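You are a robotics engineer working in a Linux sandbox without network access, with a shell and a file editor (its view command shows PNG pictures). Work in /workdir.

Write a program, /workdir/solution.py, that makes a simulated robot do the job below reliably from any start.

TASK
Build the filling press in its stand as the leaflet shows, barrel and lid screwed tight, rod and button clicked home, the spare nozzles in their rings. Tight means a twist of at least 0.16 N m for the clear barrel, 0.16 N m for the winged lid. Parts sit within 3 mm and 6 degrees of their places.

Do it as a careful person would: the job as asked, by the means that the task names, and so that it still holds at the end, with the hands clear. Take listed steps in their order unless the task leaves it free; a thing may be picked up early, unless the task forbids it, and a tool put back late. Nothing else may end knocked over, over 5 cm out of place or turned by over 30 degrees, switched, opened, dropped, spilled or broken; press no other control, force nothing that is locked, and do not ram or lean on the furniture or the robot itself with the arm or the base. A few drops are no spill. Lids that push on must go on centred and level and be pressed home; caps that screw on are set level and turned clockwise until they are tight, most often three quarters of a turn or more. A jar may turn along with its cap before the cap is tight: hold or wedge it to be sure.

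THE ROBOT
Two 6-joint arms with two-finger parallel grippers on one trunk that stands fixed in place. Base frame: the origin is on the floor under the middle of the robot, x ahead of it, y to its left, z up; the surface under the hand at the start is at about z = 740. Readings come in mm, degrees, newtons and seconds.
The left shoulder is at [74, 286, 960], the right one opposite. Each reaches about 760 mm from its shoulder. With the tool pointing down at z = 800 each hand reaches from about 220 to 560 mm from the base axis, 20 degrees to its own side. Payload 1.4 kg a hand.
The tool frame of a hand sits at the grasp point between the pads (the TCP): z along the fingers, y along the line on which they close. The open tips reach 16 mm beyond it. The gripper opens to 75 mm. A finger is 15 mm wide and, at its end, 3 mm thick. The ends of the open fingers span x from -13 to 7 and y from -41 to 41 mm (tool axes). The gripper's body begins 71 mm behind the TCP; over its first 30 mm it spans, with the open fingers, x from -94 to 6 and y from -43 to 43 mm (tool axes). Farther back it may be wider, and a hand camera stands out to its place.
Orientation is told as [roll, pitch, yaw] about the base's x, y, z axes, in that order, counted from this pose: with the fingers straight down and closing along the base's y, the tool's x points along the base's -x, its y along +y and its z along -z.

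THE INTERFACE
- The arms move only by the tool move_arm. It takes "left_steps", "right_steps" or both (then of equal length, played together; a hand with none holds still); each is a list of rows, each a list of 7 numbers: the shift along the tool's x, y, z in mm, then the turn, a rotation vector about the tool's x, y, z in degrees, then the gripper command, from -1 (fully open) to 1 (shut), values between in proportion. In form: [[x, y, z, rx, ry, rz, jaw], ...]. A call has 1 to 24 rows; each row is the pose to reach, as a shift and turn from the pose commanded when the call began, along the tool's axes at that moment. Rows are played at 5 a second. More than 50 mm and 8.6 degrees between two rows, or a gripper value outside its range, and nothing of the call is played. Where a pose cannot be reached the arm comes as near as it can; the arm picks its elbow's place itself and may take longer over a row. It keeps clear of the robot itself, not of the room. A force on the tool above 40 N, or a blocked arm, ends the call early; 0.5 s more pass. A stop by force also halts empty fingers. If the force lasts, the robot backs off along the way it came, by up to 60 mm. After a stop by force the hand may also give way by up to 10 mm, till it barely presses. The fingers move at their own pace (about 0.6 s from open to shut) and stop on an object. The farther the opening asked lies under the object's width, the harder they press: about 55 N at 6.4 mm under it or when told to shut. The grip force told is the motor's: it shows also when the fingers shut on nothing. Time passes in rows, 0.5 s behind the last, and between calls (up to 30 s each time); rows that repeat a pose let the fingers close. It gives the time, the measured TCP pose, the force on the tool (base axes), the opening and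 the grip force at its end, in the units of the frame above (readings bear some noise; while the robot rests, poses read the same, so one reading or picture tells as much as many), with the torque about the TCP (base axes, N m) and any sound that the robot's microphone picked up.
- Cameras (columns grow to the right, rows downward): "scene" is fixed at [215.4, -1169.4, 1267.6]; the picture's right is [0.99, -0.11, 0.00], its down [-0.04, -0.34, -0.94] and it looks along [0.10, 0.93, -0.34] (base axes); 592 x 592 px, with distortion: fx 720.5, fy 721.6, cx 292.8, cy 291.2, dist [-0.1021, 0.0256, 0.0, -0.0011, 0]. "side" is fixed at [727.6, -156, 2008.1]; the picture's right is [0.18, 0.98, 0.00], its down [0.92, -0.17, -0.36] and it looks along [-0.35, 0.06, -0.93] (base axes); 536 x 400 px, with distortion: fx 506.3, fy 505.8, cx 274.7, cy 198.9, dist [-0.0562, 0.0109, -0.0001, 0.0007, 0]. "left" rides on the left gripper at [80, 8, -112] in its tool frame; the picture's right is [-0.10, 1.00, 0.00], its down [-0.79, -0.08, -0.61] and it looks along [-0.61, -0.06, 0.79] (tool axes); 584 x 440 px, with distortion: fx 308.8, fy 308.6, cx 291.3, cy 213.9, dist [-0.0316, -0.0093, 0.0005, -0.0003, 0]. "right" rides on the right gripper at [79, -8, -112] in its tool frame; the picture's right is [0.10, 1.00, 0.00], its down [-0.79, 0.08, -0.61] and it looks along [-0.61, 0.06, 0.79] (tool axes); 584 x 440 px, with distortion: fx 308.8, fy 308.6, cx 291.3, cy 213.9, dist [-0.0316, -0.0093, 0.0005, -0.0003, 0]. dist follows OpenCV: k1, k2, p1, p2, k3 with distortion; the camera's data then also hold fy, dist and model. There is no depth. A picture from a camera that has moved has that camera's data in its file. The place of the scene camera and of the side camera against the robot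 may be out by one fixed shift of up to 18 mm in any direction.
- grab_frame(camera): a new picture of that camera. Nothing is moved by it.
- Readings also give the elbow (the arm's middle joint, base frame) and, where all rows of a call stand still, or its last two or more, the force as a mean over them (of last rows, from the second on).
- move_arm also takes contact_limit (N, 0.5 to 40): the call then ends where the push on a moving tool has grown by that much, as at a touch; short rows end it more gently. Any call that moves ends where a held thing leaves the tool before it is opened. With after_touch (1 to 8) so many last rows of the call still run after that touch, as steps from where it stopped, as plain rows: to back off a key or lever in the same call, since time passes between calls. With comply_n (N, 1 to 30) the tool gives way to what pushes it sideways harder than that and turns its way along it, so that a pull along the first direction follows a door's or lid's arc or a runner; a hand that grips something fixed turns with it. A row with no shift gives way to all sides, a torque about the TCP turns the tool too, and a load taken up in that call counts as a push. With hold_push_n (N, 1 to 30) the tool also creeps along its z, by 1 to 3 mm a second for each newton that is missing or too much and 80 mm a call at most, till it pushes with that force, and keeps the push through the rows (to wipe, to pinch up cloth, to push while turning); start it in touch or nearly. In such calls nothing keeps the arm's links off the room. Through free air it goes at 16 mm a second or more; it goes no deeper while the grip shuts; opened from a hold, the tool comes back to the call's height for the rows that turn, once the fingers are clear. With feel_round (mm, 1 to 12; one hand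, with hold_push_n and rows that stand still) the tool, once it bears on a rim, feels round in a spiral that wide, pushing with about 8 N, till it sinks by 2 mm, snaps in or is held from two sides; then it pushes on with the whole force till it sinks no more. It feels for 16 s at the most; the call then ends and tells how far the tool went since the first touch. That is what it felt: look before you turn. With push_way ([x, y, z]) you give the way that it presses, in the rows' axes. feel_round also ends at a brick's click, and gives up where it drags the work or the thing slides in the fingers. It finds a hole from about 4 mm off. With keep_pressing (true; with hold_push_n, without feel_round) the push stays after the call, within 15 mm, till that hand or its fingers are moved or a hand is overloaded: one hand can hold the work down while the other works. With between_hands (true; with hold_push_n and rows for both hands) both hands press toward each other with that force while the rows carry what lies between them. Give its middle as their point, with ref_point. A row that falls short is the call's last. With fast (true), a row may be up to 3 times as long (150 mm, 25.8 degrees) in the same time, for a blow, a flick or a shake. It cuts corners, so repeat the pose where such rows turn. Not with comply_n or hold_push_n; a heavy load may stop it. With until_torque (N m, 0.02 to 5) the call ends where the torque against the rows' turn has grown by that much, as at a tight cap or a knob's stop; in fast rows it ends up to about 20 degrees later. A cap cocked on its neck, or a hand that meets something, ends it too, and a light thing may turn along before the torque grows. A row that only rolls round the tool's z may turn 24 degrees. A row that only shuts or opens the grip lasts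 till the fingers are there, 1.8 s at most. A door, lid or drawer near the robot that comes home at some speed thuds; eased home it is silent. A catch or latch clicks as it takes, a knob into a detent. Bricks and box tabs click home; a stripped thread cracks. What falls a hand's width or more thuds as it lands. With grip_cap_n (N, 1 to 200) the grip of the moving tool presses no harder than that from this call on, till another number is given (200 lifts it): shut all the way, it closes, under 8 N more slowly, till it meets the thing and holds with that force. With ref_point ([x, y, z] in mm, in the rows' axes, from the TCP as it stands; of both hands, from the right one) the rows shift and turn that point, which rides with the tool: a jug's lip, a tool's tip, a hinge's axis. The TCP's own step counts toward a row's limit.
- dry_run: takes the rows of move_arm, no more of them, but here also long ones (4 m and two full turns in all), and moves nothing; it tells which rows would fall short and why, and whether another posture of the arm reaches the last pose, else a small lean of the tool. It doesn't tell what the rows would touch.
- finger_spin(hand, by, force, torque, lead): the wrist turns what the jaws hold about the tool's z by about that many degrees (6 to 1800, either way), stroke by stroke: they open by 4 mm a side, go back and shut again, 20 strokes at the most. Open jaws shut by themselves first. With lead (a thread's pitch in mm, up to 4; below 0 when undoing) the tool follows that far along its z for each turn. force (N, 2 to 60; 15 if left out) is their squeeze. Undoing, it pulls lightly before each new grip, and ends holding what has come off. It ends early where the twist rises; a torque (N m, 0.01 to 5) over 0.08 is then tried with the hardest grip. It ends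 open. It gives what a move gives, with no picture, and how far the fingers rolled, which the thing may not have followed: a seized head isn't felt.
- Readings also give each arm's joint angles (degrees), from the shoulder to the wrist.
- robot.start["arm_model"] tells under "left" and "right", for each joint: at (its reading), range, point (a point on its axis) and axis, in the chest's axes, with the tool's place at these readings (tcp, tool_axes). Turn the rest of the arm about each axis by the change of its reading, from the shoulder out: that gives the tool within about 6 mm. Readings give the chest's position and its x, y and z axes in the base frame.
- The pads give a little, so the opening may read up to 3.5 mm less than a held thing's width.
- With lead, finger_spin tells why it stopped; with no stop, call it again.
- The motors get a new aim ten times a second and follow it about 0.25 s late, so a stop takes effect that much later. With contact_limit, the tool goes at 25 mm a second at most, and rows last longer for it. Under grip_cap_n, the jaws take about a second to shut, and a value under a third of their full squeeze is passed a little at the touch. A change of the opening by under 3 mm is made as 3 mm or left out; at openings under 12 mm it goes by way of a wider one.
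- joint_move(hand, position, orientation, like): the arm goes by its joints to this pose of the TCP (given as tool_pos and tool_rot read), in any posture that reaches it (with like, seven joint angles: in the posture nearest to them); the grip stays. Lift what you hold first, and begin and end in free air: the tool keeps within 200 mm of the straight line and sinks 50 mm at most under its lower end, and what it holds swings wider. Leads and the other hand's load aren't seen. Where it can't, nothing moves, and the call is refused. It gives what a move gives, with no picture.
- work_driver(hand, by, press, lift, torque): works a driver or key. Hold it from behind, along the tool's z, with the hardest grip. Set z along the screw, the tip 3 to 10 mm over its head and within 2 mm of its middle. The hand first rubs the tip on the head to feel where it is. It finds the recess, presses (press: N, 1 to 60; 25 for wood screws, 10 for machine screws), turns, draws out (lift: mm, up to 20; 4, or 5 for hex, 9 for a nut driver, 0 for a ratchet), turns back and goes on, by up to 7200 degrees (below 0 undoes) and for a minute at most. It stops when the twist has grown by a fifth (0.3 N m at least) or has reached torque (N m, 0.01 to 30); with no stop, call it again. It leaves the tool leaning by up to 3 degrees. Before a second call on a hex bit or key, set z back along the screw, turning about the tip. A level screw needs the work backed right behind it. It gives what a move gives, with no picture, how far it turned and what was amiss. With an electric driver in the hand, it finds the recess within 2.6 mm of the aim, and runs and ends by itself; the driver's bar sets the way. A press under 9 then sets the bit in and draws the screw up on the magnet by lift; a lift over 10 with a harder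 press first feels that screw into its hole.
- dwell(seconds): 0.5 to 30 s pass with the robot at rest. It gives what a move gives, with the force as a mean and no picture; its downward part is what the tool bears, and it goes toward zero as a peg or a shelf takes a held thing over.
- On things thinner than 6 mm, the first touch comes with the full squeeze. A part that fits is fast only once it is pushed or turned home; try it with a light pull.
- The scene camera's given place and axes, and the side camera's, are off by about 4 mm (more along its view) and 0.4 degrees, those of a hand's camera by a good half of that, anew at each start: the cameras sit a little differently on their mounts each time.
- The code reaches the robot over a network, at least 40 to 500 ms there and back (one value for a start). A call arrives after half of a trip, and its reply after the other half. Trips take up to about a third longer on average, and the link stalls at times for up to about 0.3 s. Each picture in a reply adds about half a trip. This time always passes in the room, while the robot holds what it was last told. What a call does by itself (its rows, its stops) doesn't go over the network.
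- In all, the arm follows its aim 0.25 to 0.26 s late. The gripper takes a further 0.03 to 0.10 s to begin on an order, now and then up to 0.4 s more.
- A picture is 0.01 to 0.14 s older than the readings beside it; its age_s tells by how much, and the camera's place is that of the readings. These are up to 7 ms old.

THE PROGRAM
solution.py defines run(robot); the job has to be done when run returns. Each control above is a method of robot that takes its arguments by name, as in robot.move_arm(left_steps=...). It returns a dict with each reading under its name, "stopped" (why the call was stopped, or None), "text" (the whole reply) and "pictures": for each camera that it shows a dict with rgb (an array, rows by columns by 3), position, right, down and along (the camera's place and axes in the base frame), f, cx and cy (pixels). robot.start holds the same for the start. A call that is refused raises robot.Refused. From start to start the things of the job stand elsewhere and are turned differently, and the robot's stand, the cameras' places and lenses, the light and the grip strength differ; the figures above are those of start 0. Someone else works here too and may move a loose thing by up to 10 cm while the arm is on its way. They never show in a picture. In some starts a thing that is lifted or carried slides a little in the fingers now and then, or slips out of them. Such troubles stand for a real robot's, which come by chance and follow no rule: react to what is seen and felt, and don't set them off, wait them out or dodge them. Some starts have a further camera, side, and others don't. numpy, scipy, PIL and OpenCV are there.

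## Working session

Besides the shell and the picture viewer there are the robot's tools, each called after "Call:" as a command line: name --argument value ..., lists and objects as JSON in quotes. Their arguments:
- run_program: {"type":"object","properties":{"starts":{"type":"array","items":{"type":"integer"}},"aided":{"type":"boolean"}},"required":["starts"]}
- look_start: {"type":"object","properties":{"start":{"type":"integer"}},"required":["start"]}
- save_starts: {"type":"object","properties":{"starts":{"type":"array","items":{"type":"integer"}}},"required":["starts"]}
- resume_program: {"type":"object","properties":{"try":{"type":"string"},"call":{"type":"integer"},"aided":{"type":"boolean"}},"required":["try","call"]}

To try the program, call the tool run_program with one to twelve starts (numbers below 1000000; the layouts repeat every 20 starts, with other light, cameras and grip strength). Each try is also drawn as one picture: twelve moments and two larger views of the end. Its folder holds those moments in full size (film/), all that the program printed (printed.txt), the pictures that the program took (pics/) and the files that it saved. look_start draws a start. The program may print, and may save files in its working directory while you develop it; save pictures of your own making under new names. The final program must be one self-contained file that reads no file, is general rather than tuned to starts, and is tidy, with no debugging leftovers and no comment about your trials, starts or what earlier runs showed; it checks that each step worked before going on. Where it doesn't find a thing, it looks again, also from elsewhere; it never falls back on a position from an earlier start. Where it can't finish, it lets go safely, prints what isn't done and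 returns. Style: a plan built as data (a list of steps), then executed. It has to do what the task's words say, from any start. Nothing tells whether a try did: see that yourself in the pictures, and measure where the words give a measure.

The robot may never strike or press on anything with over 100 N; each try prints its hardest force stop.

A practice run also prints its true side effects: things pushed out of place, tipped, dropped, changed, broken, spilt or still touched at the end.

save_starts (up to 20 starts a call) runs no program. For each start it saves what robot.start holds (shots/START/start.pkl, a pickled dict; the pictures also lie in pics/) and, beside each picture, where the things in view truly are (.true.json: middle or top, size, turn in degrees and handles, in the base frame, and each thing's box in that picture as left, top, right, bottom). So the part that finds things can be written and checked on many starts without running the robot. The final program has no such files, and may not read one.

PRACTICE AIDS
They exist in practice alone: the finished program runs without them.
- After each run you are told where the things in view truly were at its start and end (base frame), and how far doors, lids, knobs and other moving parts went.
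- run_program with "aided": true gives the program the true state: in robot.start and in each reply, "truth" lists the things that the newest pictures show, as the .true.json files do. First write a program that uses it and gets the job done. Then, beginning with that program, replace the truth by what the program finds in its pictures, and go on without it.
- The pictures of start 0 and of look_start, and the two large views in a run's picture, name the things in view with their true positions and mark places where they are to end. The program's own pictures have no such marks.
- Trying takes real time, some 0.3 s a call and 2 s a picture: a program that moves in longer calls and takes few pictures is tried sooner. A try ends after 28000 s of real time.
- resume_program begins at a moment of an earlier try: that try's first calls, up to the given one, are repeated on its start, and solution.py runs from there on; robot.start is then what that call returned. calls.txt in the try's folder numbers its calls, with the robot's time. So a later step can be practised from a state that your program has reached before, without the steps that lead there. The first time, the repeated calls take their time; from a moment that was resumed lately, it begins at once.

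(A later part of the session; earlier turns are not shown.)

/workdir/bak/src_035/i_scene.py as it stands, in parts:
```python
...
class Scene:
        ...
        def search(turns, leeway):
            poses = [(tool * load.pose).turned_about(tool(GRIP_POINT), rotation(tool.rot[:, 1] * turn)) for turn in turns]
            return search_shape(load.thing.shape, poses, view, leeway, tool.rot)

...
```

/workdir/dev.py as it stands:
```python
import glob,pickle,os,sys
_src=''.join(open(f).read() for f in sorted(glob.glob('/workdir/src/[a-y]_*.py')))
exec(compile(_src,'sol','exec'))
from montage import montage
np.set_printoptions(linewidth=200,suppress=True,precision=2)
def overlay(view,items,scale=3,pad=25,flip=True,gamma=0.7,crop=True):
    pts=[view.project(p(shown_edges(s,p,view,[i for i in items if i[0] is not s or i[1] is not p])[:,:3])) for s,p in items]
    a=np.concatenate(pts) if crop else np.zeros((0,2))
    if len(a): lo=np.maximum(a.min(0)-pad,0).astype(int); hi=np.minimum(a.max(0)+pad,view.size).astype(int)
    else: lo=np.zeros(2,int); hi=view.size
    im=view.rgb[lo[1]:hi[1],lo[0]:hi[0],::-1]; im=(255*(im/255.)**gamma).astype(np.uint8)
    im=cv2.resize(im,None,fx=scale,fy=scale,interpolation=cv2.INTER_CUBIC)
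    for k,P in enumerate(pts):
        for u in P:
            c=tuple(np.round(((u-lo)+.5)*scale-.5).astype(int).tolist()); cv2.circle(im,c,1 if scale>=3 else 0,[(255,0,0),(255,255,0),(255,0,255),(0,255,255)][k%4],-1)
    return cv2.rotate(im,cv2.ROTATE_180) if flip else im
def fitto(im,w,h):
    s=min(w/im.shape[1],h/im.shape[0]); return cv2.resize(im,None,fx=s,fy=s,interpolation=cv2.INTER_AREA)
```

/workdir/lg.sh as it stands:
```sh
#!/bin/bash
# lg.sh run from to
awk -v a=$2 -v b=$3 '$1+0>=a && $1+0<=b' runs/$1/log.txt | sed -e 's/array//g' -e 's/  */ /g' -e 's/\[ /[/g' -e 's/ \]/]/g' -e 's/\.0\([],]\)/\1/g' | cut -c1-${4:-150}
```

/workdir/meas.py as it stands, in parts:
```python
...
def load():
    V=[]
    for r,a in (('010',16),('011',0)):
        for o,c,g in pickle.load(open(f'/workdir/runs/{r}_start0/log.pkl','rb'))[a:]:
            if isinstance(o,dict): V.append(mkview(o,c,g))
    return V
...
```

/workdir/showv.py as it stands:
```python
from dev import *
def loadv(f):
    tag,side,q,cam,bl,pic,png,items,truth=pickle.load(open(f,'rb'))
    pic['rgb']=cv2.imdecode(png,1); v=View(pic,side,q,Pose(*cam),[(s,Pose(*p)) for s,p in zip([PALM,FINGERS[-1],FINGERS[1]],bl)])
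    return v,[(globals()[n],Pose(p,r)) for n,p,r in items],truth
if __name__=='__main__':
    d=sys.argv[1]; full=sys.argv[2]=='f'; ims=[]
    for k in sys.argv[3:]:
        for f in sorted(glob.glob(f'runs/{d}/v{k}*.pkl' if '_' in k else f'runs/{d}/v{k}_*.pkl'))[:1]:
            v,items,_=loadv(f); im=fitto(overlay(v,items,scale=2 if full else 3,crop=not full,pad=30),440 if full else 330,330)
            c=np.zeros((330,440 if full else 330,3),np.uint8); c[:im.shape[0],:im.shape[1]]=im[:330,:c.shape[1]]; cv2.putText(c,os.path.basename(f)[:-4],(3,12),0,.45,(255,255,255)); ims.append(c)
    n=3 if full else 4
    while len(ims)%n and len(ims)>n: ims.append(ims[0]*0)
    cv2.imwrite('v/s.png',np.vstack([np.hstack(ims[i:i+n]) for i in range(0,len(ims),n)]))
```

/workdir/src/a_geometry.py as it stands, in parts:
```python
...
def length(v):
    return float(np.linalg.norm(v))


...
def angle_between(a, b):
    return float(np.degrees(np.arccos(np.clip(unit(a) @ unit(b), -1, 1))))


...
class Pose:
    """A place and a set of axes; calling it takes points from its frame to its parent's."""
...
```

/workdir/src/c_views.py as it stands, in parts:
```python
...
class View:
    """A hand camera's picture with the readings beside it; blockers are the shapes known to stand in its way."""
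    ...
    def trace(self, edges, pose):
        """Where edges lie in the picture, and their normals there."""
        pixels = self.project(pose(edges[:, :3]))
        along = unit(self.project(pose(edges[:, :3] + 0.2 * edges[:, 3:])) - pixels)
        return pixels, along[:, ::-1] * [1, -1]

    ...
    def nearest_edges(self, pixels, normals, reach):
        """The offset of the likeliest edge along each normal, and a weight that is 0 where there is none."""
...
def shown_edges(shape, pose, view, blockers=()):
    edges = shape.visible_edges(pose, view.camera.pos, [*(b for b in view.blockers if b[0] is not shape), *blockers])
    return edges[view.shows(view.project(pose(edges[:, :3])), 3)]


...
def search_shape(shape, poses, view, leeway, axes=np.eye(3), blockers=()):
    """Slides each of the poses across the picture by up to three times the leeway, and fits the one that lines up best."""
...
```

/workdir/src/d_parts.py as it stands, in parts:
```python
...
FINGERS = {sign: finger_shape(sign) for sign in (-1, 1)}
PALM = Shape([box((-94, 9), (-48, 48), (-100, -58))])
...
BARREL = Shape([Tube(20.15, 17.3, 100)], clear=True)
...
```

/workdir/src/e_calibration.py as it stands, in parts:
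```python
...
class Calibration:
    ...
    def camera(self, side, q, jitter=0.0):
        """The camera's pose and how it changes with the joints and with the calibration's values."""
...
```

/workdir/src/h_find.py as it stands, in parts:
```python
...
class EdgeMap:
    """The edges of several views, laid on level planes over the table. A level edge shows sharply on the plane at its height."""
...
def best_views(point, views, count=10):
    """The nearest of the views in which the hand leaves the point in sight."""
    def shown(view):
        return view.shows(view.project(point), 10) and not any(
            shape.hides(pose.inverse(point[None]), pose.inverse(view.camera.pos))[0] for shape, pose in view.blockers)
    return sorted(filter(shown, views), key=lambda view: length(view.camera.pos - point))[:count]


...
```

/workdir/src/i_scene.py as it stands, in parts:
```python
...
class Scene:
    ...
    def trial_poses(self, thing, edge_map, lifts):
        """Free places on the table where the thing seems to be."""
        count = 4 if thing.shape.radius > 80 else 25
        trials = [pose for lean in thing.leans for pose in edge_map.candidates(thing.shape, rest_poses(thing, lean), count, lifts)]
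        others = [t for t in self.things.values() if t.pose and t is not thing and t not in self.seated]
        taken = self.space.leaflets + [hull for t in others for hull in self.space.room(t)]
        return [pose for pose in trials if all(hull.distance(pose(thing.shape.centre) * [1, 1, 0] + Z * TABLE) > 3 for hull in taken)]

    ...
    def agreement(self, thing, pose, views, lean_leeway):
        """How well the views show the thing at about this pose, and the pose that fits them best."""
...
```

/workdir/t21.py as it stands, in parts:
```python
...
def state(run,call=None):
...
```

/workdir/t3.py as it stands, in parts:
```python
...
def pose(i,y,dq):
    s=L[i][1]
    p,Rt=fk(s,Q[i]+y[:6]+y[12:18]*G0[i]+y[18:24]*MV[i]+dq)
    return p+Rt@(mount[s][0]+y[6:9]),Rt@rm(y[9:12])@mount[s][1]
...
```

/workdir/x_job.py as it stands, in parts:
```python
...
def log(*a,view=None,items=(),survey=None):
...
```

```bash
cd /workdir && cat surv.py | head -30; cat > t37.py <<'E'
from t21 import *
import re
def loads(f):
    V,start,T=pickle.load(open(f,'rb'))
    return [View(dict(pic,rgb=cv2.imdecode(png,1)),side,q,Pose(*cam),[(s,Pose(*p)) for s,p in zip([PALM,FINGERS[-1],FINGERS[1]],bl)]) for side,q,cam,bl,pic,png in V],T
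def stats(pose,views):
    ch=[];br=[]
    for v in views:
        e=shown_edges(BARREL,pose,v)
        if len(e)<8: continue
        px,n=v.trace(e,pose); c=[]
        for d in (-8,-4,4,8):
            o,w=v.nearest_edges(px+n*d,n,1.5); c.append(((w>0)&(abs(o)<1)).mean())
        ch.append(np.mean(c))
        m=np.zeros(v.rgb.shape[:2],np.uint8); cv2.fillConvexPoly(m,cv2.convexHull(px.astype(np.int32)),1); b=cv2.dilate(m,np.ones((17,17)))-cv2.dilate(m,np.ones((5,5)))
        g=v.tone.mean(2); br.append((np.median(g[m>0]),np.median(g[b>0])))
    return np.mean(ch),np.median(br,0).round()
if __name__=='__main__':
  for d in sorted(glob.glob('runs/0[34]*_start*')):
    if int(d[5:8])<35 or os.path.exists(d+'/origin') or not os.path.exists(d+'/log.txt'): continue
    calls=[int(c) for c in re.findall(r'(\d+)   locate barrel',open(d+'/log.txt').read())][:2]
    for c in calls:
        if not os.path.exists(f'{d}/st{c}.pkl'): continue
        j=state(d[5:],c); V,T=loads(f'{d}/s{c}.pkl'); t=j.things['barrel']; em=EdgeMap(V); out=[]
        for p in j.trial_poses(t,em,(-1,0,1)):
            m,p=j.agreement(t,p,V,0.3)
            if m>0.5:
                near=best_views(p(BARREL.centre),V,8); out.append((round(m,2),round(length((p(BARREL.centre)-T['barrel']['centre'])[:2])),round(angle_between(p.axis,Z)),len(near),*stats(p,near)))
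        print(d[5:],c,*['%.2f d%d l%d n%d ch%.2f %s |'%o for o in sorted(out,key=lambda o:-o[0])[:4]],flush=True)
E
python3 t37.py
```

```text
from dev import *
import json,time
NAMES={'press stand':'stand','drying block':'block','nozzle ring':'ring','clear barrel':'barrel','plunger rod':'rod','winged lid':'lid','thumb button':'button','piston':'piston','green nozzle':'green nozzle','pink nozzle':'pink nozzle','yellow nozzle':'yellow nozzle'}
def rawsurvey(d):
    if os.path.exists(d+'/log.pkl'):
        start,log=pickle.load(open(d+'/log.pkl','rb')); T={}
        for r in [start]+[g for *_,g in log]:
            for t in r.get('truth',[]): T[NAMES.get(t['name'],t['name'])]=t
        R=[(s,inverse(s,read_pose(o,s)),g['pictures'][s]) for s,aim,o1,o,g in log]
    else: R,start,T=pickle.load(open(d+'/survey.pkl','rb'))
    if not T:
        for f in glob.glob(f"shots/{int(d.split('start')[1])%20}/pics/*.true.json"):
            j=json.load(open(f)); j=j.get('things',j) if isinstance(j,dict) else j
            for t in j: T[NAMES.get(t['name'],t['name'])]=t
    cal=Calibration(start)
    return cal,[View(p,s,q,cal.camera(s,q)[0],gripper_shapes(cal.tool(s,q),75)) for s,q,p in R],T
def loadsurvey(d):
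    cal,V,T=rawsurvey(d); f=d+'/cal2.pkl'
    if os.path.exists(f):
        cal.values,cal.information,cams,pts=pickle.load(open(f,'rb')); cal.prior=cal.values
        for v,c in zip(V,cams): v.move_to(Pose(*c))
    else:
        pts=cal.adjust_to_pictures(V); pickle.dump((cal.values,cal.information,[(v.camera.pos,v.camera.rot) for v in V],pts),open(f,'wb'))
    return cal,V,T,pts
def tmid(t): return np.array(t['centre'],float)+(turn_z(t['yaw'])@[10,0,0] if 'stand' in t['name'] else 0)
DIRS=[f'runs/012_start{k}' for k in range(10)]+['runs/015_start0','runs/020_start1','runs/020_start5']
def lying(shape,lean):
    p=Pose(rot=turn_y(lean)); pts=p(np.concatenate([s.corners for s in shape.solids])); c=p(shape.centre)
    return p.shifted([-c[0],-c[1],TABLE-pts[:,2].min()])
def yaws(p,period,step): return [p.turned_about(Z*0,turn_z(a)) for a in np.arange(0,period,step)]
035_start11 230 0.68 d9 l89 n6 ch0.23 [173. 124.] |
035_start19 194 0.73 d23 l90 n6 ch0.28 [125.  84.] |
037_start13 202 0.77 d1 l90 n5 ch0.25 [108.  89.] |
037_start13 620 0.82 d0 l0 n5 ch0.28 [79. 88.] |
037_start19 209 0.77 d23 l90 n5 ch0.30 [121.  89.] | 0.57 d191 l90 n3 ch0.25 [8. 8.] |
040_start29 218 0.67 d17 l90 n6 ch0.27 [120.  88.] |
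046_start26 193 0.69 d189 l90 n2 ch0.21 [12. 29.] | 0.66 d13 l90 n6 ch0.18 [126. 101.] | 0.55 d207 l90 n2 ch0.25 [13. 17.] |
046_start26 217 0.74 d188 l89 n2 ch0.18 [12. 28.] | 0.64 d13 l90 n6 ch0.18 [122.  95.] |
046_start27 219 0.68 d5 l90 n5 ch0.22 [160. 127.] | 0.54 d282 l90 n2 ch0.30 [12. 24.] | 0.53 d96 l90 n2 ch0.15 [22. 28.] | 0.52 d103 l90 n2 ch0.20 [16. 23.] |
046_start27 558 0.65 d7 l1 n6 ch0.17 [ 94. 110.] |
046_start30 531 0.67 d10 l90 n4 ch0.19 [127.  95.] | 0.52 d185 l90 n3 ch0.22 [12. 17.] | 0.51 d155 l90 n3 ch0.25 [13. 15.] |
046_start30 555 0.69 d10 l90 n5 ch0.22 [125.  95.] |
046_start64 370 0.85 d14 l0 n6 ch0.29 [103. 130.] | 0.57 d181 l90 n2 ch0.22 [17. 23.] | 0.56 d262 l90 n2 ch0.21 [147. 147.] |
```

```bash
cd /workdir && python3 - <<'E'
import glob,re,collections,numpy as np
C=collections.defaultdict(list);M=collections.defaultdict(list);H=collections.defaultdict(list)
for f in sorted(glob.glob('runs/0[34]*_start*/log.txt')):
    if int(f[5:8])<35: continue
    cur=None
    for l in open(f):
        m=re.search(r'check (\D+) ([\d.]+) (\d+)',l)
        if m: C[m[1]].append((float(m[2]),int(m[3]),f[5:-8]+':'+l.split()[0]))
        m=re.search(r'measure (\D+) ([\d.]+) (\d+)',l)
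        if m: M[m[1]].append(float(m[2]))
        m=re.search(r'take (\D+) (left|right)',l)
        if m: cur=m[1]
        m=re.search(r'in hand ([\d.]+)',l)
        if m: H[cur].append(float(m[1]))
for k,v in C.items(): print(k,len(v),np.median([a[0] for a in v]),sorted(v)[:5])
for k,v in M.items(): print('measure',k,len(v),np.percentile(v,[2,10,25,50]).round(2))
for k,v in H.items(): print('hand',k,len(v),np.percentile(v,[2,10,25,50]).round(2))
E
./lg.sh 046_start27 190 700 170 | grep -v "turned\|stroke\|glance\|refined\|over at\|touch at" | head -90
```

```text
green nozzle 40 0.88 [(0.78, 136, '035_start16:100'), (0.79, 146, '044_start2:98'), (0.81, 146, '046_start28:99'), (0.82, 136, '035_start18:101'), (0.82, 144, '035_start7:101')]
pink nozzle 39 0.88 [(0.76, 143, '040_start15:123'), (0.76, 144, '037_start15:121'), (0.78, 130, '035_start18:157'), (0.81, 136, '046_start64:127'), (0.82, 137, '044_start44:128')]
ring 38 0.915 [(0.83, 337, '046_start27:169'), (0.85, 377, '040_start29:157'), (0.86, 337, '044_start21:153'), (0.86, 358, '046_start28:245'), (0.88, 285, '044_start4:216')]
yellow nozzle 36 0.855 [(0.72, 149, '037_start19:173'), (0.77, 119, '046_start28:271'), (0.77, 133, '040_start34:179'), (0.8, 132, '040_start33:179'), (0.8, 147, '044_start21:176')]
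barrel 46 0.75 [(0.49, 319, '035_start19:633'), (0.63, 297, '046_start25:418'), (0.64, 263, '040_start15:392'), (0.66, 264, '037_start15:381'), (0.66, 267, '040_start15:758')]
piston 35 0.69 [(0.0, 0, '046_start25:522'), (0.57, 266, '046_start27:1063'), (0.57, 282, '044_start20:421'), (0.58, 284, '046_start28:521'), (0.59, 279, '037_start19:434')]
rod 29 0.81 [(0.63, 175, '044_start42:482'), (0.63, 176, '044_start2:481'), (0.67, 175, '046_start27:1097'), (0.67, 177, '046_start28:559'), (0.68, 176, '044_start23:449')]
lid 30 0.84 [(0.71, 306, '046_start53:688'), (0.72, 330, '037_start14:623'), (0.75, 312, '044_start21:652'), (0.76, 310, '046_start27:1233'), (0.76, 322, '040_start34:567')]
button 29 0.86 [(0.72, 148, '046_start64:981'), (0.77, 137, '037_start19:641'), (0.78, 148, '044_start44:892'), (0.81, 144, '046_start53:797'), (0.81, 149, '044_start4:837')]
measure green nozzle 42 [0.16 0.79 0.83 0.88]
measure stand 1252 [0.61 0.72 0.76 0.81]
measure pink nozzle 46 [0.82 0.86 0.88 0.9 ]
measure ring 61 [0.31 0.88 0.92 0.95]
measure yellow nozzle 63 [0.14 0.7  0.81 0.89]
measure barrel 192 [0.33 0.42 0.48 0.67]
measure lid 297 [0.75 0.79 0.82 0.84]
measure piston 37 [0.79 0.82 0.84 0.88]
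measure rod 37 [0.49 0.59 0.76 0.84]
measure button 38 [0.74 0.82 0.86 0.89]
hand green nozzle 79 [0.73 0.79 0.82 0.86]
hand pink nozzle 83 [0.75 0.77 0.81 0.85]
hand ring 86 [0.83 0.85 0.88 0.91]
hand yellow nozzle 84 [0.69 0.76 0.8  0.86]
hand barrel 224 [0.55 0.62 0.67 0.73]
hand lid 302 [0.69 0.76 0.79 0.82]
hand piston 74 [0.77 0.79 0.81 0.85]
hand rod 76 [0.71 0.74 0.76 0.79]
hand button 82 [0.77 0.8  0.83 0.86]
190 down at [0.1 0.1 17.1] lean [0.1 0.] yaw -0.0 F [0.4 0. -1.1]
194 measure stand 0.8 834 [-0.14 0.56 0.66 -0.08 0.08 0.18]
194 check yellow nozzle 0.82 147 [-1.25 -0.22 1.6 1.08 -0.73 -1.33]
194 truth ([533, -81, 782], [763, 801], 98, 0)
194 ===== screw_tight barrel
194 take barrel right tilt 52 70 False [305.29 -59.05 760.55] ('relay', ([450., -175., 740.]), np.True_)
198 measure barrel 0.55 372 [1.1 0.83 1.06 0.06 0.01 0.27]
198 measure barrel 0.55 372 [1.02 0.81 1.22 0.04 0. 0.36]
219 locate barrel 6
219 find barrel [0.76 0.58 0.55] (([309.94, -109.42, 760.55]), 90) ([306, -106, 761], [733, 788], -174, 90)
219 take barrel right tilt 52 70 False [304.47 -59.72 760.55] ('relay', ([450., -175., 740.]), np.True_)
222 measure barrel 0.59 372 [0.83 1.3 1.63 -0.16 -0.02 -0.24]
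225 grip [0.15 0.41 -0.84] [0.65 0.9 -0.83] 40.3
228 wider 0.62 0.62 [-2.71 -0.66 4.28 -0.04 -3.77 0.1]
228 in hand 0.62 319 [0.99 -0.5 1.23 -0.05 0.06 0.24]
232 wider 0.67 0.68 [-0.13 0.32 2.42 0.01 -2.84 -0.13]
232 in hand 0.68 320 [1.17 -0.23 1.36 -0.01 0.65 0.05]
234 put down [-0.68 0.11 -2.31 0.04 -0.08 0.05]
236 take barrel right tilt 22 70 False [449.37 -174.86 740.] to goal
239 measure barrel 0.73 351 [-1.57 -2.2 1.1 0.09 0.17 5.94]
244 grip [0.43 0.97 0.86] [0.13 0.78 0.16] 40.3
247 in hand 0.71 352 [-0.82 -1.27 1.11 0.47 -0.26 -0.75]
250 wider 0.59 0.58 [1.64 0.08 0.37 -0.18 0.14 0.49]
250 in hand 0.58 343 [0.93 -1.16 1.17 0.16 -0.15 -0.26]
250 measure stand 0.75 796 [-0.35 0.13 -0.07 -0.07 0.07 -0.04]
257 down at [-0.6 2.1 8.6] lean [-0.1 -0.1] yaw 0.0 F [0. -0. -3.1]
266 measure stand 0.56 570 [0.99 -1.13 -0.61 0.11 0.47 -0.01]
271 grip [-0.07 0.92 -1.21] [0.83 0.11 0.29] 39.9
281 measure stand 0.62 522 [-0.51 -2.02 0.46 0.1 0.26 0.39]
287 grip [-0.6 0.53 -1.38] [-0.39 1.63 -1.26] 40.3
297 measure stand 0.65 529 [-0.44 0.05 0.36 0.06 0.46 0.1]
301 grip [0.24 0.79 0.51] [0.94 1.27 0.12] 40.3
311 measure stand 0.55 531 [0.39 -0.7 0.26 0.11 0.18 0.37]
311 measure stand 0.55 531 [0.39 -0.77 0.32 0.11 0.18 0.37]
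332 locate stand 6
332 find stand [0.83 0.36 0.3] (([545.26, -37.11, 763.5]), 0) ([540, -41, 765], [740, 790], 82, 0)
332 TROUBLE the stand was not seen where it had been
340 measure stand 0.66 503 [0.59 -1.67 0.95 0.11 0.5 0.37]
345 grip [-0.76 -0.18 -0.63] [-0.26 -0.19 0.1] 40.3
355 measure stand 0.6 560 [-0.02 0.6 -0.05 -0.03 0.52 -0.32]
359 grip [-0.34 -0.25 -0.97] [-1.05 -1.54 -2.97] 40.3
378 measure stand 0.72 655 [-0.59 0.85 0.28 0.16 0.55 0.07]
384 grip [0.08 0.15 -0.02] [0.39 1.24 -0.63] 39.9
397 measure stand 0.83 557 [0.48 1.6 0.05 -0.07 0.03 -1.15]
397 check barrel 0.75 307 [-0.23 -0.65 1.12 0.24 0.43 -5.11]
397 truth ([534, -81, 837], [787, 887], -141, 180)
397 ===== try_thread lid
397 take lid right tilt 30 3.5 False [512.58 -215.8 740.] to goal
400 measure lid 0.76 364 [0.89 0.15 -3.22 -0.07 0.1 -0.37]
404 grip [0.45 0.47 0.23] [0.45 0.47 0.43] 47.9
407 in hand 0.78 307 [-0.34 0.11 0.18 -0.37 0.46 0.75]
410 in hand 0.76 308 [-0.54 0.02 0.56 -0.47 0.51 0.6]
410 measure stand 0.71 706 [-0.4 -0.48 0.51 -0.07 0.12 0.02]
424 rocked at [-0.6 0.3 0.1] lean [0.7 0.7] yaw -27.1 F [-0.7 -0.4 -0.9]
425 down at [-0.2 -1.3 0.] lean [-0.1 0.] yaw -27.3 F [0. 0.1 -2.7]
425 thread takes False ([534, -81, 837], [787, 887], -141, 180)
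426 free 30 0.04
427 free -15.0 -0.11
430 risen? 0.74 271 0.43 267
433 in hand 0.76 305 [-0.4 0.05 0.41 -0.42 0.91 0.52]
435 put down [-1.02 0.03 -1.52 -0.19 0.21 0.07]
437 truth ([370, -146, 785], [773, 797], -105, 1)
437 ===== turn_over barrel
441 measure stand 0.81 437 [0.08 1.27 1.36 -0.38 0.3 -0.68]
445 grip [-0.41 -0.36 0.27] [-0.9 0.06 1.38] 40.3
446 loosen -0.3471005309040498
447 undo 140.0 of 735.0 -0.17040265365637808
454 measure stand 0.71 450 [-0.07 0.12 0.79 -0.4 0.23 0.58]
459 grip [0.08 -0.7 1.16] [0.09 -0.29 3.08] 40.3
459 loosen 
461 undo 135.0 of 595.0000000000002 -0.19912960187895123
468 measure stand 0.75 449 [-0.7 0.43 1.62 -0.38 0.28 0.19]
473 grip [-0.73 -0.26 -0.88] [-0.44 -1.16 -0.78] 40.3
473 loosen 
475 undo 135.0 of 460.0000000000003 -0.14324874884812067
482 measure stand 0.73 438 [0.19 -0.26 1.64 -0.38 0.31 -0.21]
485 grip [0.15 -0.48 0.92] [0.16 0.13 2.49] 39.9
485 loosen 
487 undo 135.0 of 325.0000000000003 -0.11516316535148441
494 measure stand 0.74 456 [-0.02 0.23 1.2 -0.39 0.29 0.3]
498 grip [-0.54 0.2 0.64] [-0.64 0.31 0.93] 39.9
498 loosen 
500 undo 135.0 of 190.00000000000023 -0.12971565564020393
507 measure stand 0.73 866 [0.1 -1.32 0.9 -0.34 0.12 0.17]
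512 grip [0.14 0.3 0.85] [1.43 -1.33 1.04] 40.3
513 free -95.00000000000023 -0.07
516 risen? 0.78 265 0.34 187
519 in hand 0.7 349 [-0.99 -0. -1.42 -0.1 -0.1 0.17]
521 put down [-4.8 -0.33 -1.3 -0.12 0.67 0.15]
523 truth ([523, -192, 826], [776, 876], -150, 180)
```

```bash
cd /workdir && ./lg.sh 046_start27 523 760 190 | grep -v "turned\|glance\|refined\|over at\|touch at" | head -60; python3 showv.py 046_start27 c 266_measure 311_measure 355_measure 397_measure
```

```text
523 truth ([523, -192, 826], [776, 876], -150, 180)
523 ===== screw_tight barrel
523 take barrel right tilt -70 30 True [519.78 -200.41 840.] ('relay', ([442.92, 28.32, 760.55]), np.False_)
526 measure barrel 0.32 216 [1.4 0.45 1.16 -0.05 -0.04 -6.]
526 measure barrel 0.78 204 [-7.93 -6.38 -4.04 -0.17 0.46 -17.99]
526 take barrel right tilt -70 30 True [511.85 -206.79 840.] ('relay', ([442.92, 28.32, 760.55]), np.False_)
529 measure barrel 0.3 215 [-0.15 -0.26 1.4 -0.09 -0.07 -5.99]
529 measure barrel 0.77 206 [-4.76 2.84 -3.84 0.03 0.51 12.01]
534 grip [-0.53 -0.16 0.19] [-2.01 1.06 -0.6] 0.3
534 TROUBLE the fingers missed the barrel
558 locate barrel 6
558 find barrel [0.69 0.47 0.47] (([522.28, -200.65, 790.]), 1) ([519, -194, 790], [740, 840], -149, 180)
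558 take barrel right tilt 22 70 False [522.28 -200.65 740.] to goal
561 measure barrel 0.76 351 [-3.54 0.82 -0.35 0.02 0.08 -6.02]
566 grip [1.3 -0.77 0.05] [0.71 0.24 0.25] 40.3
569 in hand 0.75 348 [-1.11 0.97 0.27 -0.52 -0.02 0.85]
572 wider 0.5 0.55 [0.4 0. 0.31 -0.01 -0.3 -0.36]
572 in hand 0.55 348 [-0.64 0.87 1.42 -0.11 0.1 0.19]
572 measure stand 0.82 793 [0.85 -0.45 -0.28 -0.05 -0.02 -0.49]
578 down at [-1.4 1.2 8.2] lean [-0.1 0.] yaw 0.0 F [0.1 -0.2 -3.2]
583 stroke right 30 70
587 measure stand 0.56 562 [1.64 0.22 -1.57 -0.02 0.17 0.34]
592 grip [-0.99 -0.32 -0.7] [-1. -0.82 -1.6] 39.6
598 stroke right 30 70
602 measure stand 0.65 522 [-1.2 -3.17 0.2 0.07 0.41 -0.05]
608 grip [0.15 0.68 -0.89] [1.05 1.56 0.02] 40.3
614 stroke right 30 70
618 measure stand 0.59 557 [0.39 1.83 -0.63 -0.09 0.36 -0.17]
622 grip [-0.96 -0.07 0.46] [-1.18 -2.17 -0.05] 40.3
629 stroke right 30 70
633 measure stand 0.64 490 [-0.55 -1.65 0.79 0.01 0.51 0.43]
638 grip [0.09 0.66 0.69] [-0.78 2.18 2.9] 39.9
644 stroke right 30 70
648 measure stand 0.66 538 [0.34 0.58 0.39 -0. 0.56 -0.32]
652 grip [-1.11 0.63 -0.03] [-1.2 0.93 1.47] 39.9
668 stroke right 22 70
671 measure stand 0.71 717 [-0.25 0.4 0.89 0.11 0.26 -0.08]
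675 grip [-0.72 -0.19 -0.79] [-1.31 0.72 -0.38] 39.9
687 measure stand 0.78 606 [-0.2 2.44 0.34 -0.08 0.03 -1.34]
687 check barrel 0.79 307 [-0.53 -0.94 0.73 -0.05 0.6 -8.55]
687 truth ([533, -81, 837], [787, 887], -146, 180)
687 ===== try_thread lid
687 take lid right tilt 30 3.5 False [373.94 -149.99 740.] to goal
690 measure lid 0.81 364 [-0.44 -0.26 -1.74 -0.03 0.15 0.01]
696 grip [-1.04 1.24 -0.14] [-2.34 1.27 -0.63] 47.9
699 in hand 0.79 309 [-0.97 -0.05 -0.05 -0.22 0.51 0.32]
702 in hand 0.77 305 [-1.09 -0.02 0.15 -0.32 0.5 0.23]
702 measure stand 0.74 734 [-0.56 -1.39 0.89 -0.1 0.11 -0.2]
715 rocked at [0.6 -0.5 11.3] lean [-0.3 -0.1] yaw -27.0 F [0.1 -0.1 -3.4]
716 rocked at [1.7 0.5 10.6] lean [0.1 0.2] yaw -26.9 F [0.6 -0.3 -3.2]
717 rocked at [-0.4 0.7 11.4] lean [0.3 -0.2] yaw -27.0 F [0.5 0.4 -3.7]
721 in hand 0.76 308 [-1.05 -0.07 0.07 -0.38 0.15 0.13]
721 measure stand 0.71 765 [0.15 0.76 1.09 -0.11 0.14 0.06]
736 down at [0.2 1. 0.7] lean [0.5 0.3] yaw -26.9 F [-0.1 -0.2 -2.2]
736 thread takes False ([533, -81, 837], [787, 887], -144, 180)
737 free 30 0.08
738 free -15.0 -0.06
741 risen? 0.73 311 0.42 292
744 in hand 0.84 308 [-1.04 -0.06 0.04 -0.24 -0.09 0.1]
746 put down [-0.45 0.37 -0.65 -0.11 -0. 0.07]
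```

View /workdir/v/s.png

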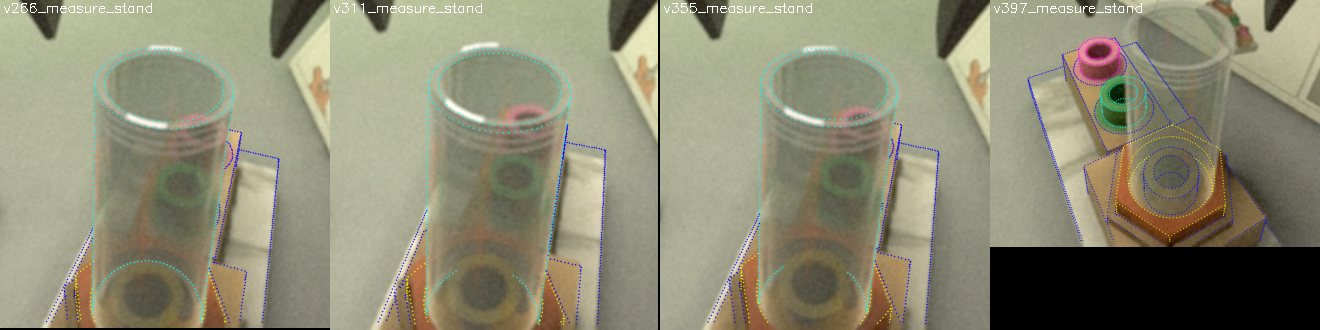

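```bash
cd /workdir && python3 showv.py 046_start27 f 519_hand 526_measure 529_measure; cat > t38.py <<'E'
from showv import *
for c in (526,529):
    v,items,T=loadv(glob.glob(f'runs/046_start27/v{c}_measure*')[0]); p=items[0][1]; print(v.camera.pos,v.camera.axis,p.pos,T['barrel'])
    q=Pose([520,-200.5,840],p.rot)
    for lz in (1.2,2.4,4,8):
        f=search_shape(BARREL,[q],v,(4,4,lz,.2,.2,3)); print(lz,f.pose.pos,f.match)
E
python3 t38.py
```

```text
[ 392.75 -257.21  837.73] [0.86 0.41 0.31] [ 511.85 -206.79  835.96] {'name': 'clear barrel', 'centre': [518.0, -194.0, 790.0], 'size': [41.0, 41.0, 100.0], 'yaw': -150.0, 'tilt': 180, 'foot_top_z': [740.0, 840.0]}
1.2 [ 521.76 -199.9   841.15] 0.33796296296296297
2.4 [ 516.55 -203.18  835.88] 0.8155339805825242
4 [ 520.88 -200.23  835.81] 0.8942307692307693
8 [ 521.09 -200.14  835.81] 0.8798076923076923
[ 381.94 -260.33  838.13] [0.88 0.37 0.31] [ 507.09 -203.95  836.16] {'name': 'clear barrel', 'centre': [518.0, -194.0, 790.0], 'size': [41.0, 41.0, 100.0], 'yaw': -150.0, 'tilt': 180, 'foot_top_z': [740.0, 840.0]}
1.2 [ 522.26 -199.71  839.7 ] 0.3853211009174312
2.4 [ 518.07 -200.49  835.98] 0.8530805687203792
4 [ 521.66 -199.91  835.93] 0.8301886792452831
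8 [ 521.86 -199.84  835.93] 0.8443396226415094
```

View /workdir/v/s.png

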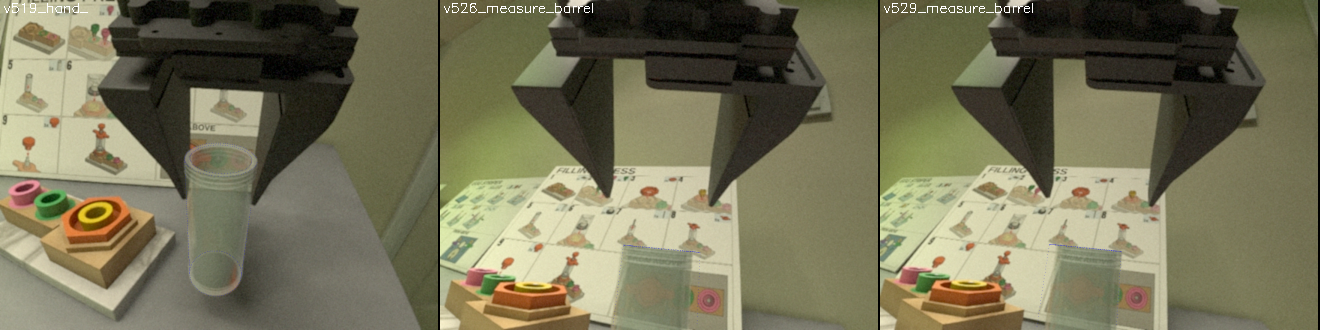

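```bash
cd /workdir && grep -H "measure stand 0\.[0-5]" runs/0[34]*/log.txt | sed -e 's/  */ /g' -e 's/runs.//' -e 's/.log.txt//' | cut -c1-110 | tail -22; ./lg.sh 046_start28 99 200 170 | head -30;  ./lg.sh 046_start31 560 800 170 | grep -B7 -A1 TROUBLE
```

```text
034_start11:612 measure stand 0.54 272 [ 1.57 -1.27 0.42 -0.23 0.01 -0.26]
034_start11:612 measure stand 0.53 273 [ 2.03 -1.45 0.31 -0.21 -0.01 -0.53]
035_start13:491 measure stand 0.0 0 [0. 0. 0. 0. 0. 0.]
035_start13:491 measure stand 0.0 0 [ 0. 0. 0. 0. 0. -14.]
035_start13:517 measure stand 0.0 0 [0. 0. 0. 0. 0. 0.]
035_start13:517 measure stand 0.0 0 [ 0. 0. 0. 0. 0. -14.]
035_start13:543 measure stand 0.0 0 [0. 0. 0. 0. 0. 0.]
035_start13:543 measure stand 0.0 0 [ 0. 0. 0. 0. 0. -14.]
044_start44:441 measure stand 0.56 733 [ 1.31 -0.36 1.09 -0.13 -0.1 1.06]
046_start25:374 measure stand 0.58 356 [-1.09 -0.96 0.61 0.15 -0. 1.35]
046_start27:266 measure stand 0.56 570 [ 0.99 -1.13 -0.61 0.11 0.47 -0.01]
046_start27:311 measure stand 0.55 531 [ 0.39 -0.7 0.26 0.11 0.18 0.37]
046_start27:311 measure stand 0.55 531 [ 0.39 -0.77 0.32 0.11 0.18 0.37]
046_start27:587 measure stand 0.56 562 [ 1.64 0.22 -1.57 -0.02 0.17 0.34]
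046_start27:618 measure stand 0.59 557 [ 0.39 1.83 -0.63 -0.09 0.36 -0.17]
046_start27:915 measure stand 0.58 568 [ 0.29 -0.94 -0.19 0.06 0.51 0.22]
046_start27:929 measure stand 0.57 629 [-1.16 1.67 -0.39 -0.08 0.42 0.38]
046_start28:114 measure stand 0.54 237 [ 0.45 -0.24 5.25 -0.35 0.12 -0.69]
046_start28:114 measure stand 0.52 240 [ 1.16 -1.98 2.9 0.01 -0. -0.17]
046_start28:145 measure stand 0.58 240 [-0.61 -1.03 5.15 -0.23 0.15 -0.48]
046_start30:277 measure stand 0.58 452 [ 4.98 -1.71 1.71 0.15 0.15 1.42]
046_start31:813 measure stand 0.58 254 [-0.91 -0.65 -1.66 -0.08 -0.08 -0.16]
99 measure stand 0.92 207 [-0.17 -0.1 6.9 -0.29 0.2 0.03]
99 check green nozzle 0.81 146 [0.48 0.53 -0.05 -0.61 -0.25 4.83]
99 truth ([373, -177, 779], [760, 798], 129, 0)
99 ===== set_in pink nozzle
99 take pink nozzle left tilt 37 26.5 False [359.75 299.69 740.] to goal
102 measure pink nozzle 0.98 166 [0.67 -0.31 1.02 0.08 0.06 6.]
107 grip [0.14 -0.81 0.11] [-0.45 -1. -0.09] 26.1
110 in hand 0.91 148 [1.36 0.35 -0.36 0.07 -0.14 -0.21]
114 in hand 0.81 144 [0.61 0.37 2.48 -0.05 -0.97 0.14]
114 measure stand 0.54 237 [0.45 -0.24 5.25 -0.35 0.12 -0.69]
114 measure stand 0.52 240 [1.16 -1.98 2.9 0.01 -0. -0.17]
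133 locate stand 6
133 find stand [0.82 0.39 0.38] (([362.9 , -170.57, 763.5]), 0) ([367, -160, 765], [740, 790], -75, 0)
133 TROUBLE the stand was not seen where it had been
145 slid? 0.55 0.58 [0.41 0.12 -6.34 -1.2 0.12 0.32]
145 wider 0.91 0.58 [-0.1 0.22 4.29 0.07 -7.24 -0.15]
145 in hand 0.91 152 [0.52 0.59 6.78 0.01 -8.21 -0.01]
145 measure stand 0.58 240 [-0.61 -1.03 5.15 -0.23 0.15 -0.48]
146 >> heard: thud
146 >> stopped in row 7 (left hand): the held thing left the tool; the commanded pose is now the measured one
146 TROUBLE the left arm did not get there: stopped in row 7 (left hand): the held thing left the tool; the commanded pose is now the measured one
169 locate pink nozzle 6
169 find pink nozzle [0.76 0.32 0.28] (([454.95, -154.3 , 750.87]), 69) ([462, -155, 751], [729, 772], 180, 69)
169 take pink nozzle right tilt 70 26.5 False [438.97 -162. 744.06] ('relay', ([414.58, -60.65, 744.06]), np.False_)
172 measure pink nozzle 0.9 150 [-0.7 -1.07 -0.24 0.02 -0.04 1.38]
178 grip [0.98 0.17 0.01] [1.46 -0.91 -0.69] 25.4
181 in hand 0.75 145 [0.79 1.28 0.25 -0.01 0.69 0.16]
184 in hand 0.81 145 [1.18 0.93 -0.43 -0.01 0.79 0.09]
186 put down [-2.64 -2.09 -0.1 -0.15 0.79 0.15]
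188 take pink nozzle right tilt 37 26.5 False [411.6 -62.88 744.06] to goal
647 turned 105 left 390 [0.3 0.18 0.28]
650 stroke left 52 16.5
653 measure lid 0.91 316 [2.19 -0.06 0.2 0.07 0.27 0.25]
657 glance 10 80
657 measure stand 0.85 740 [-1.49 -0.52 1.34 0.04 0.33 -0.52]
657 refined 0.7 423 [0.36 -0.55 -0.01]
663 grip [-0.39 -1.52 0.44] [-1.58 -2.12 2.15] 0.0
663 TROUBLE the fingers missed the lid
670 stroke left 52 16.5
673 measure lid 0.91 314 [4.24 2.94 0.29 0.05 0.25 0.86]
677 glance 10 80
677 measure stand 0.84 744 [-0.04 -0.05 1.03 0.15 0.4 0.02]
677 refined 0.55 425 [-0.06 1.44 0.91]
683 grip [-0.69 -0.27 -0.63] [0.46 -1.28 0.93] 0.0
683 TROUBLE the fingers missed the lid
690 stroke left 45 16.5
693 measure lid 0.86 315 [4.29 3.96 -0.69 0.02 0.25 0.63]
697 glance 0 120
697 measure stand 0.85 933 [0.52 0.27 2.42 0.03 0.19 0.07]
697 refined 0.45 420 [-0.78 1.52 -0.]
700 grip [-0.93 -0.37 -0.65] [-0.3 -1.28 1.22] 0.0
700 TROUBLE the fingers missed the lid
707 stroke left 45 16.5
--
757 turned 108 left 70 [0.23 0.29 0.23]
760 stroke left 37 3.5
763 measure lid 0.69 308 [3.52 0.79 -0.56 0.02 0.15 1.05]
767 glance 0 40
767 measure stand 0.74 745 [1.9 0.98 0.42 -0.02 0.29 0.06]
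767 refined 0.65 442 [-0.15 -0.27 -0.28]
773 off [-1.9 0.09 -5.41 0.2 0.46 -0.11] [-0.04 0.12 -0.23] [-0.07 0.31 -0.58 0.31 0.04 0.1]
773 TROUBLE the fingers did not get round the lid
777 stroke left 52 3.5
```

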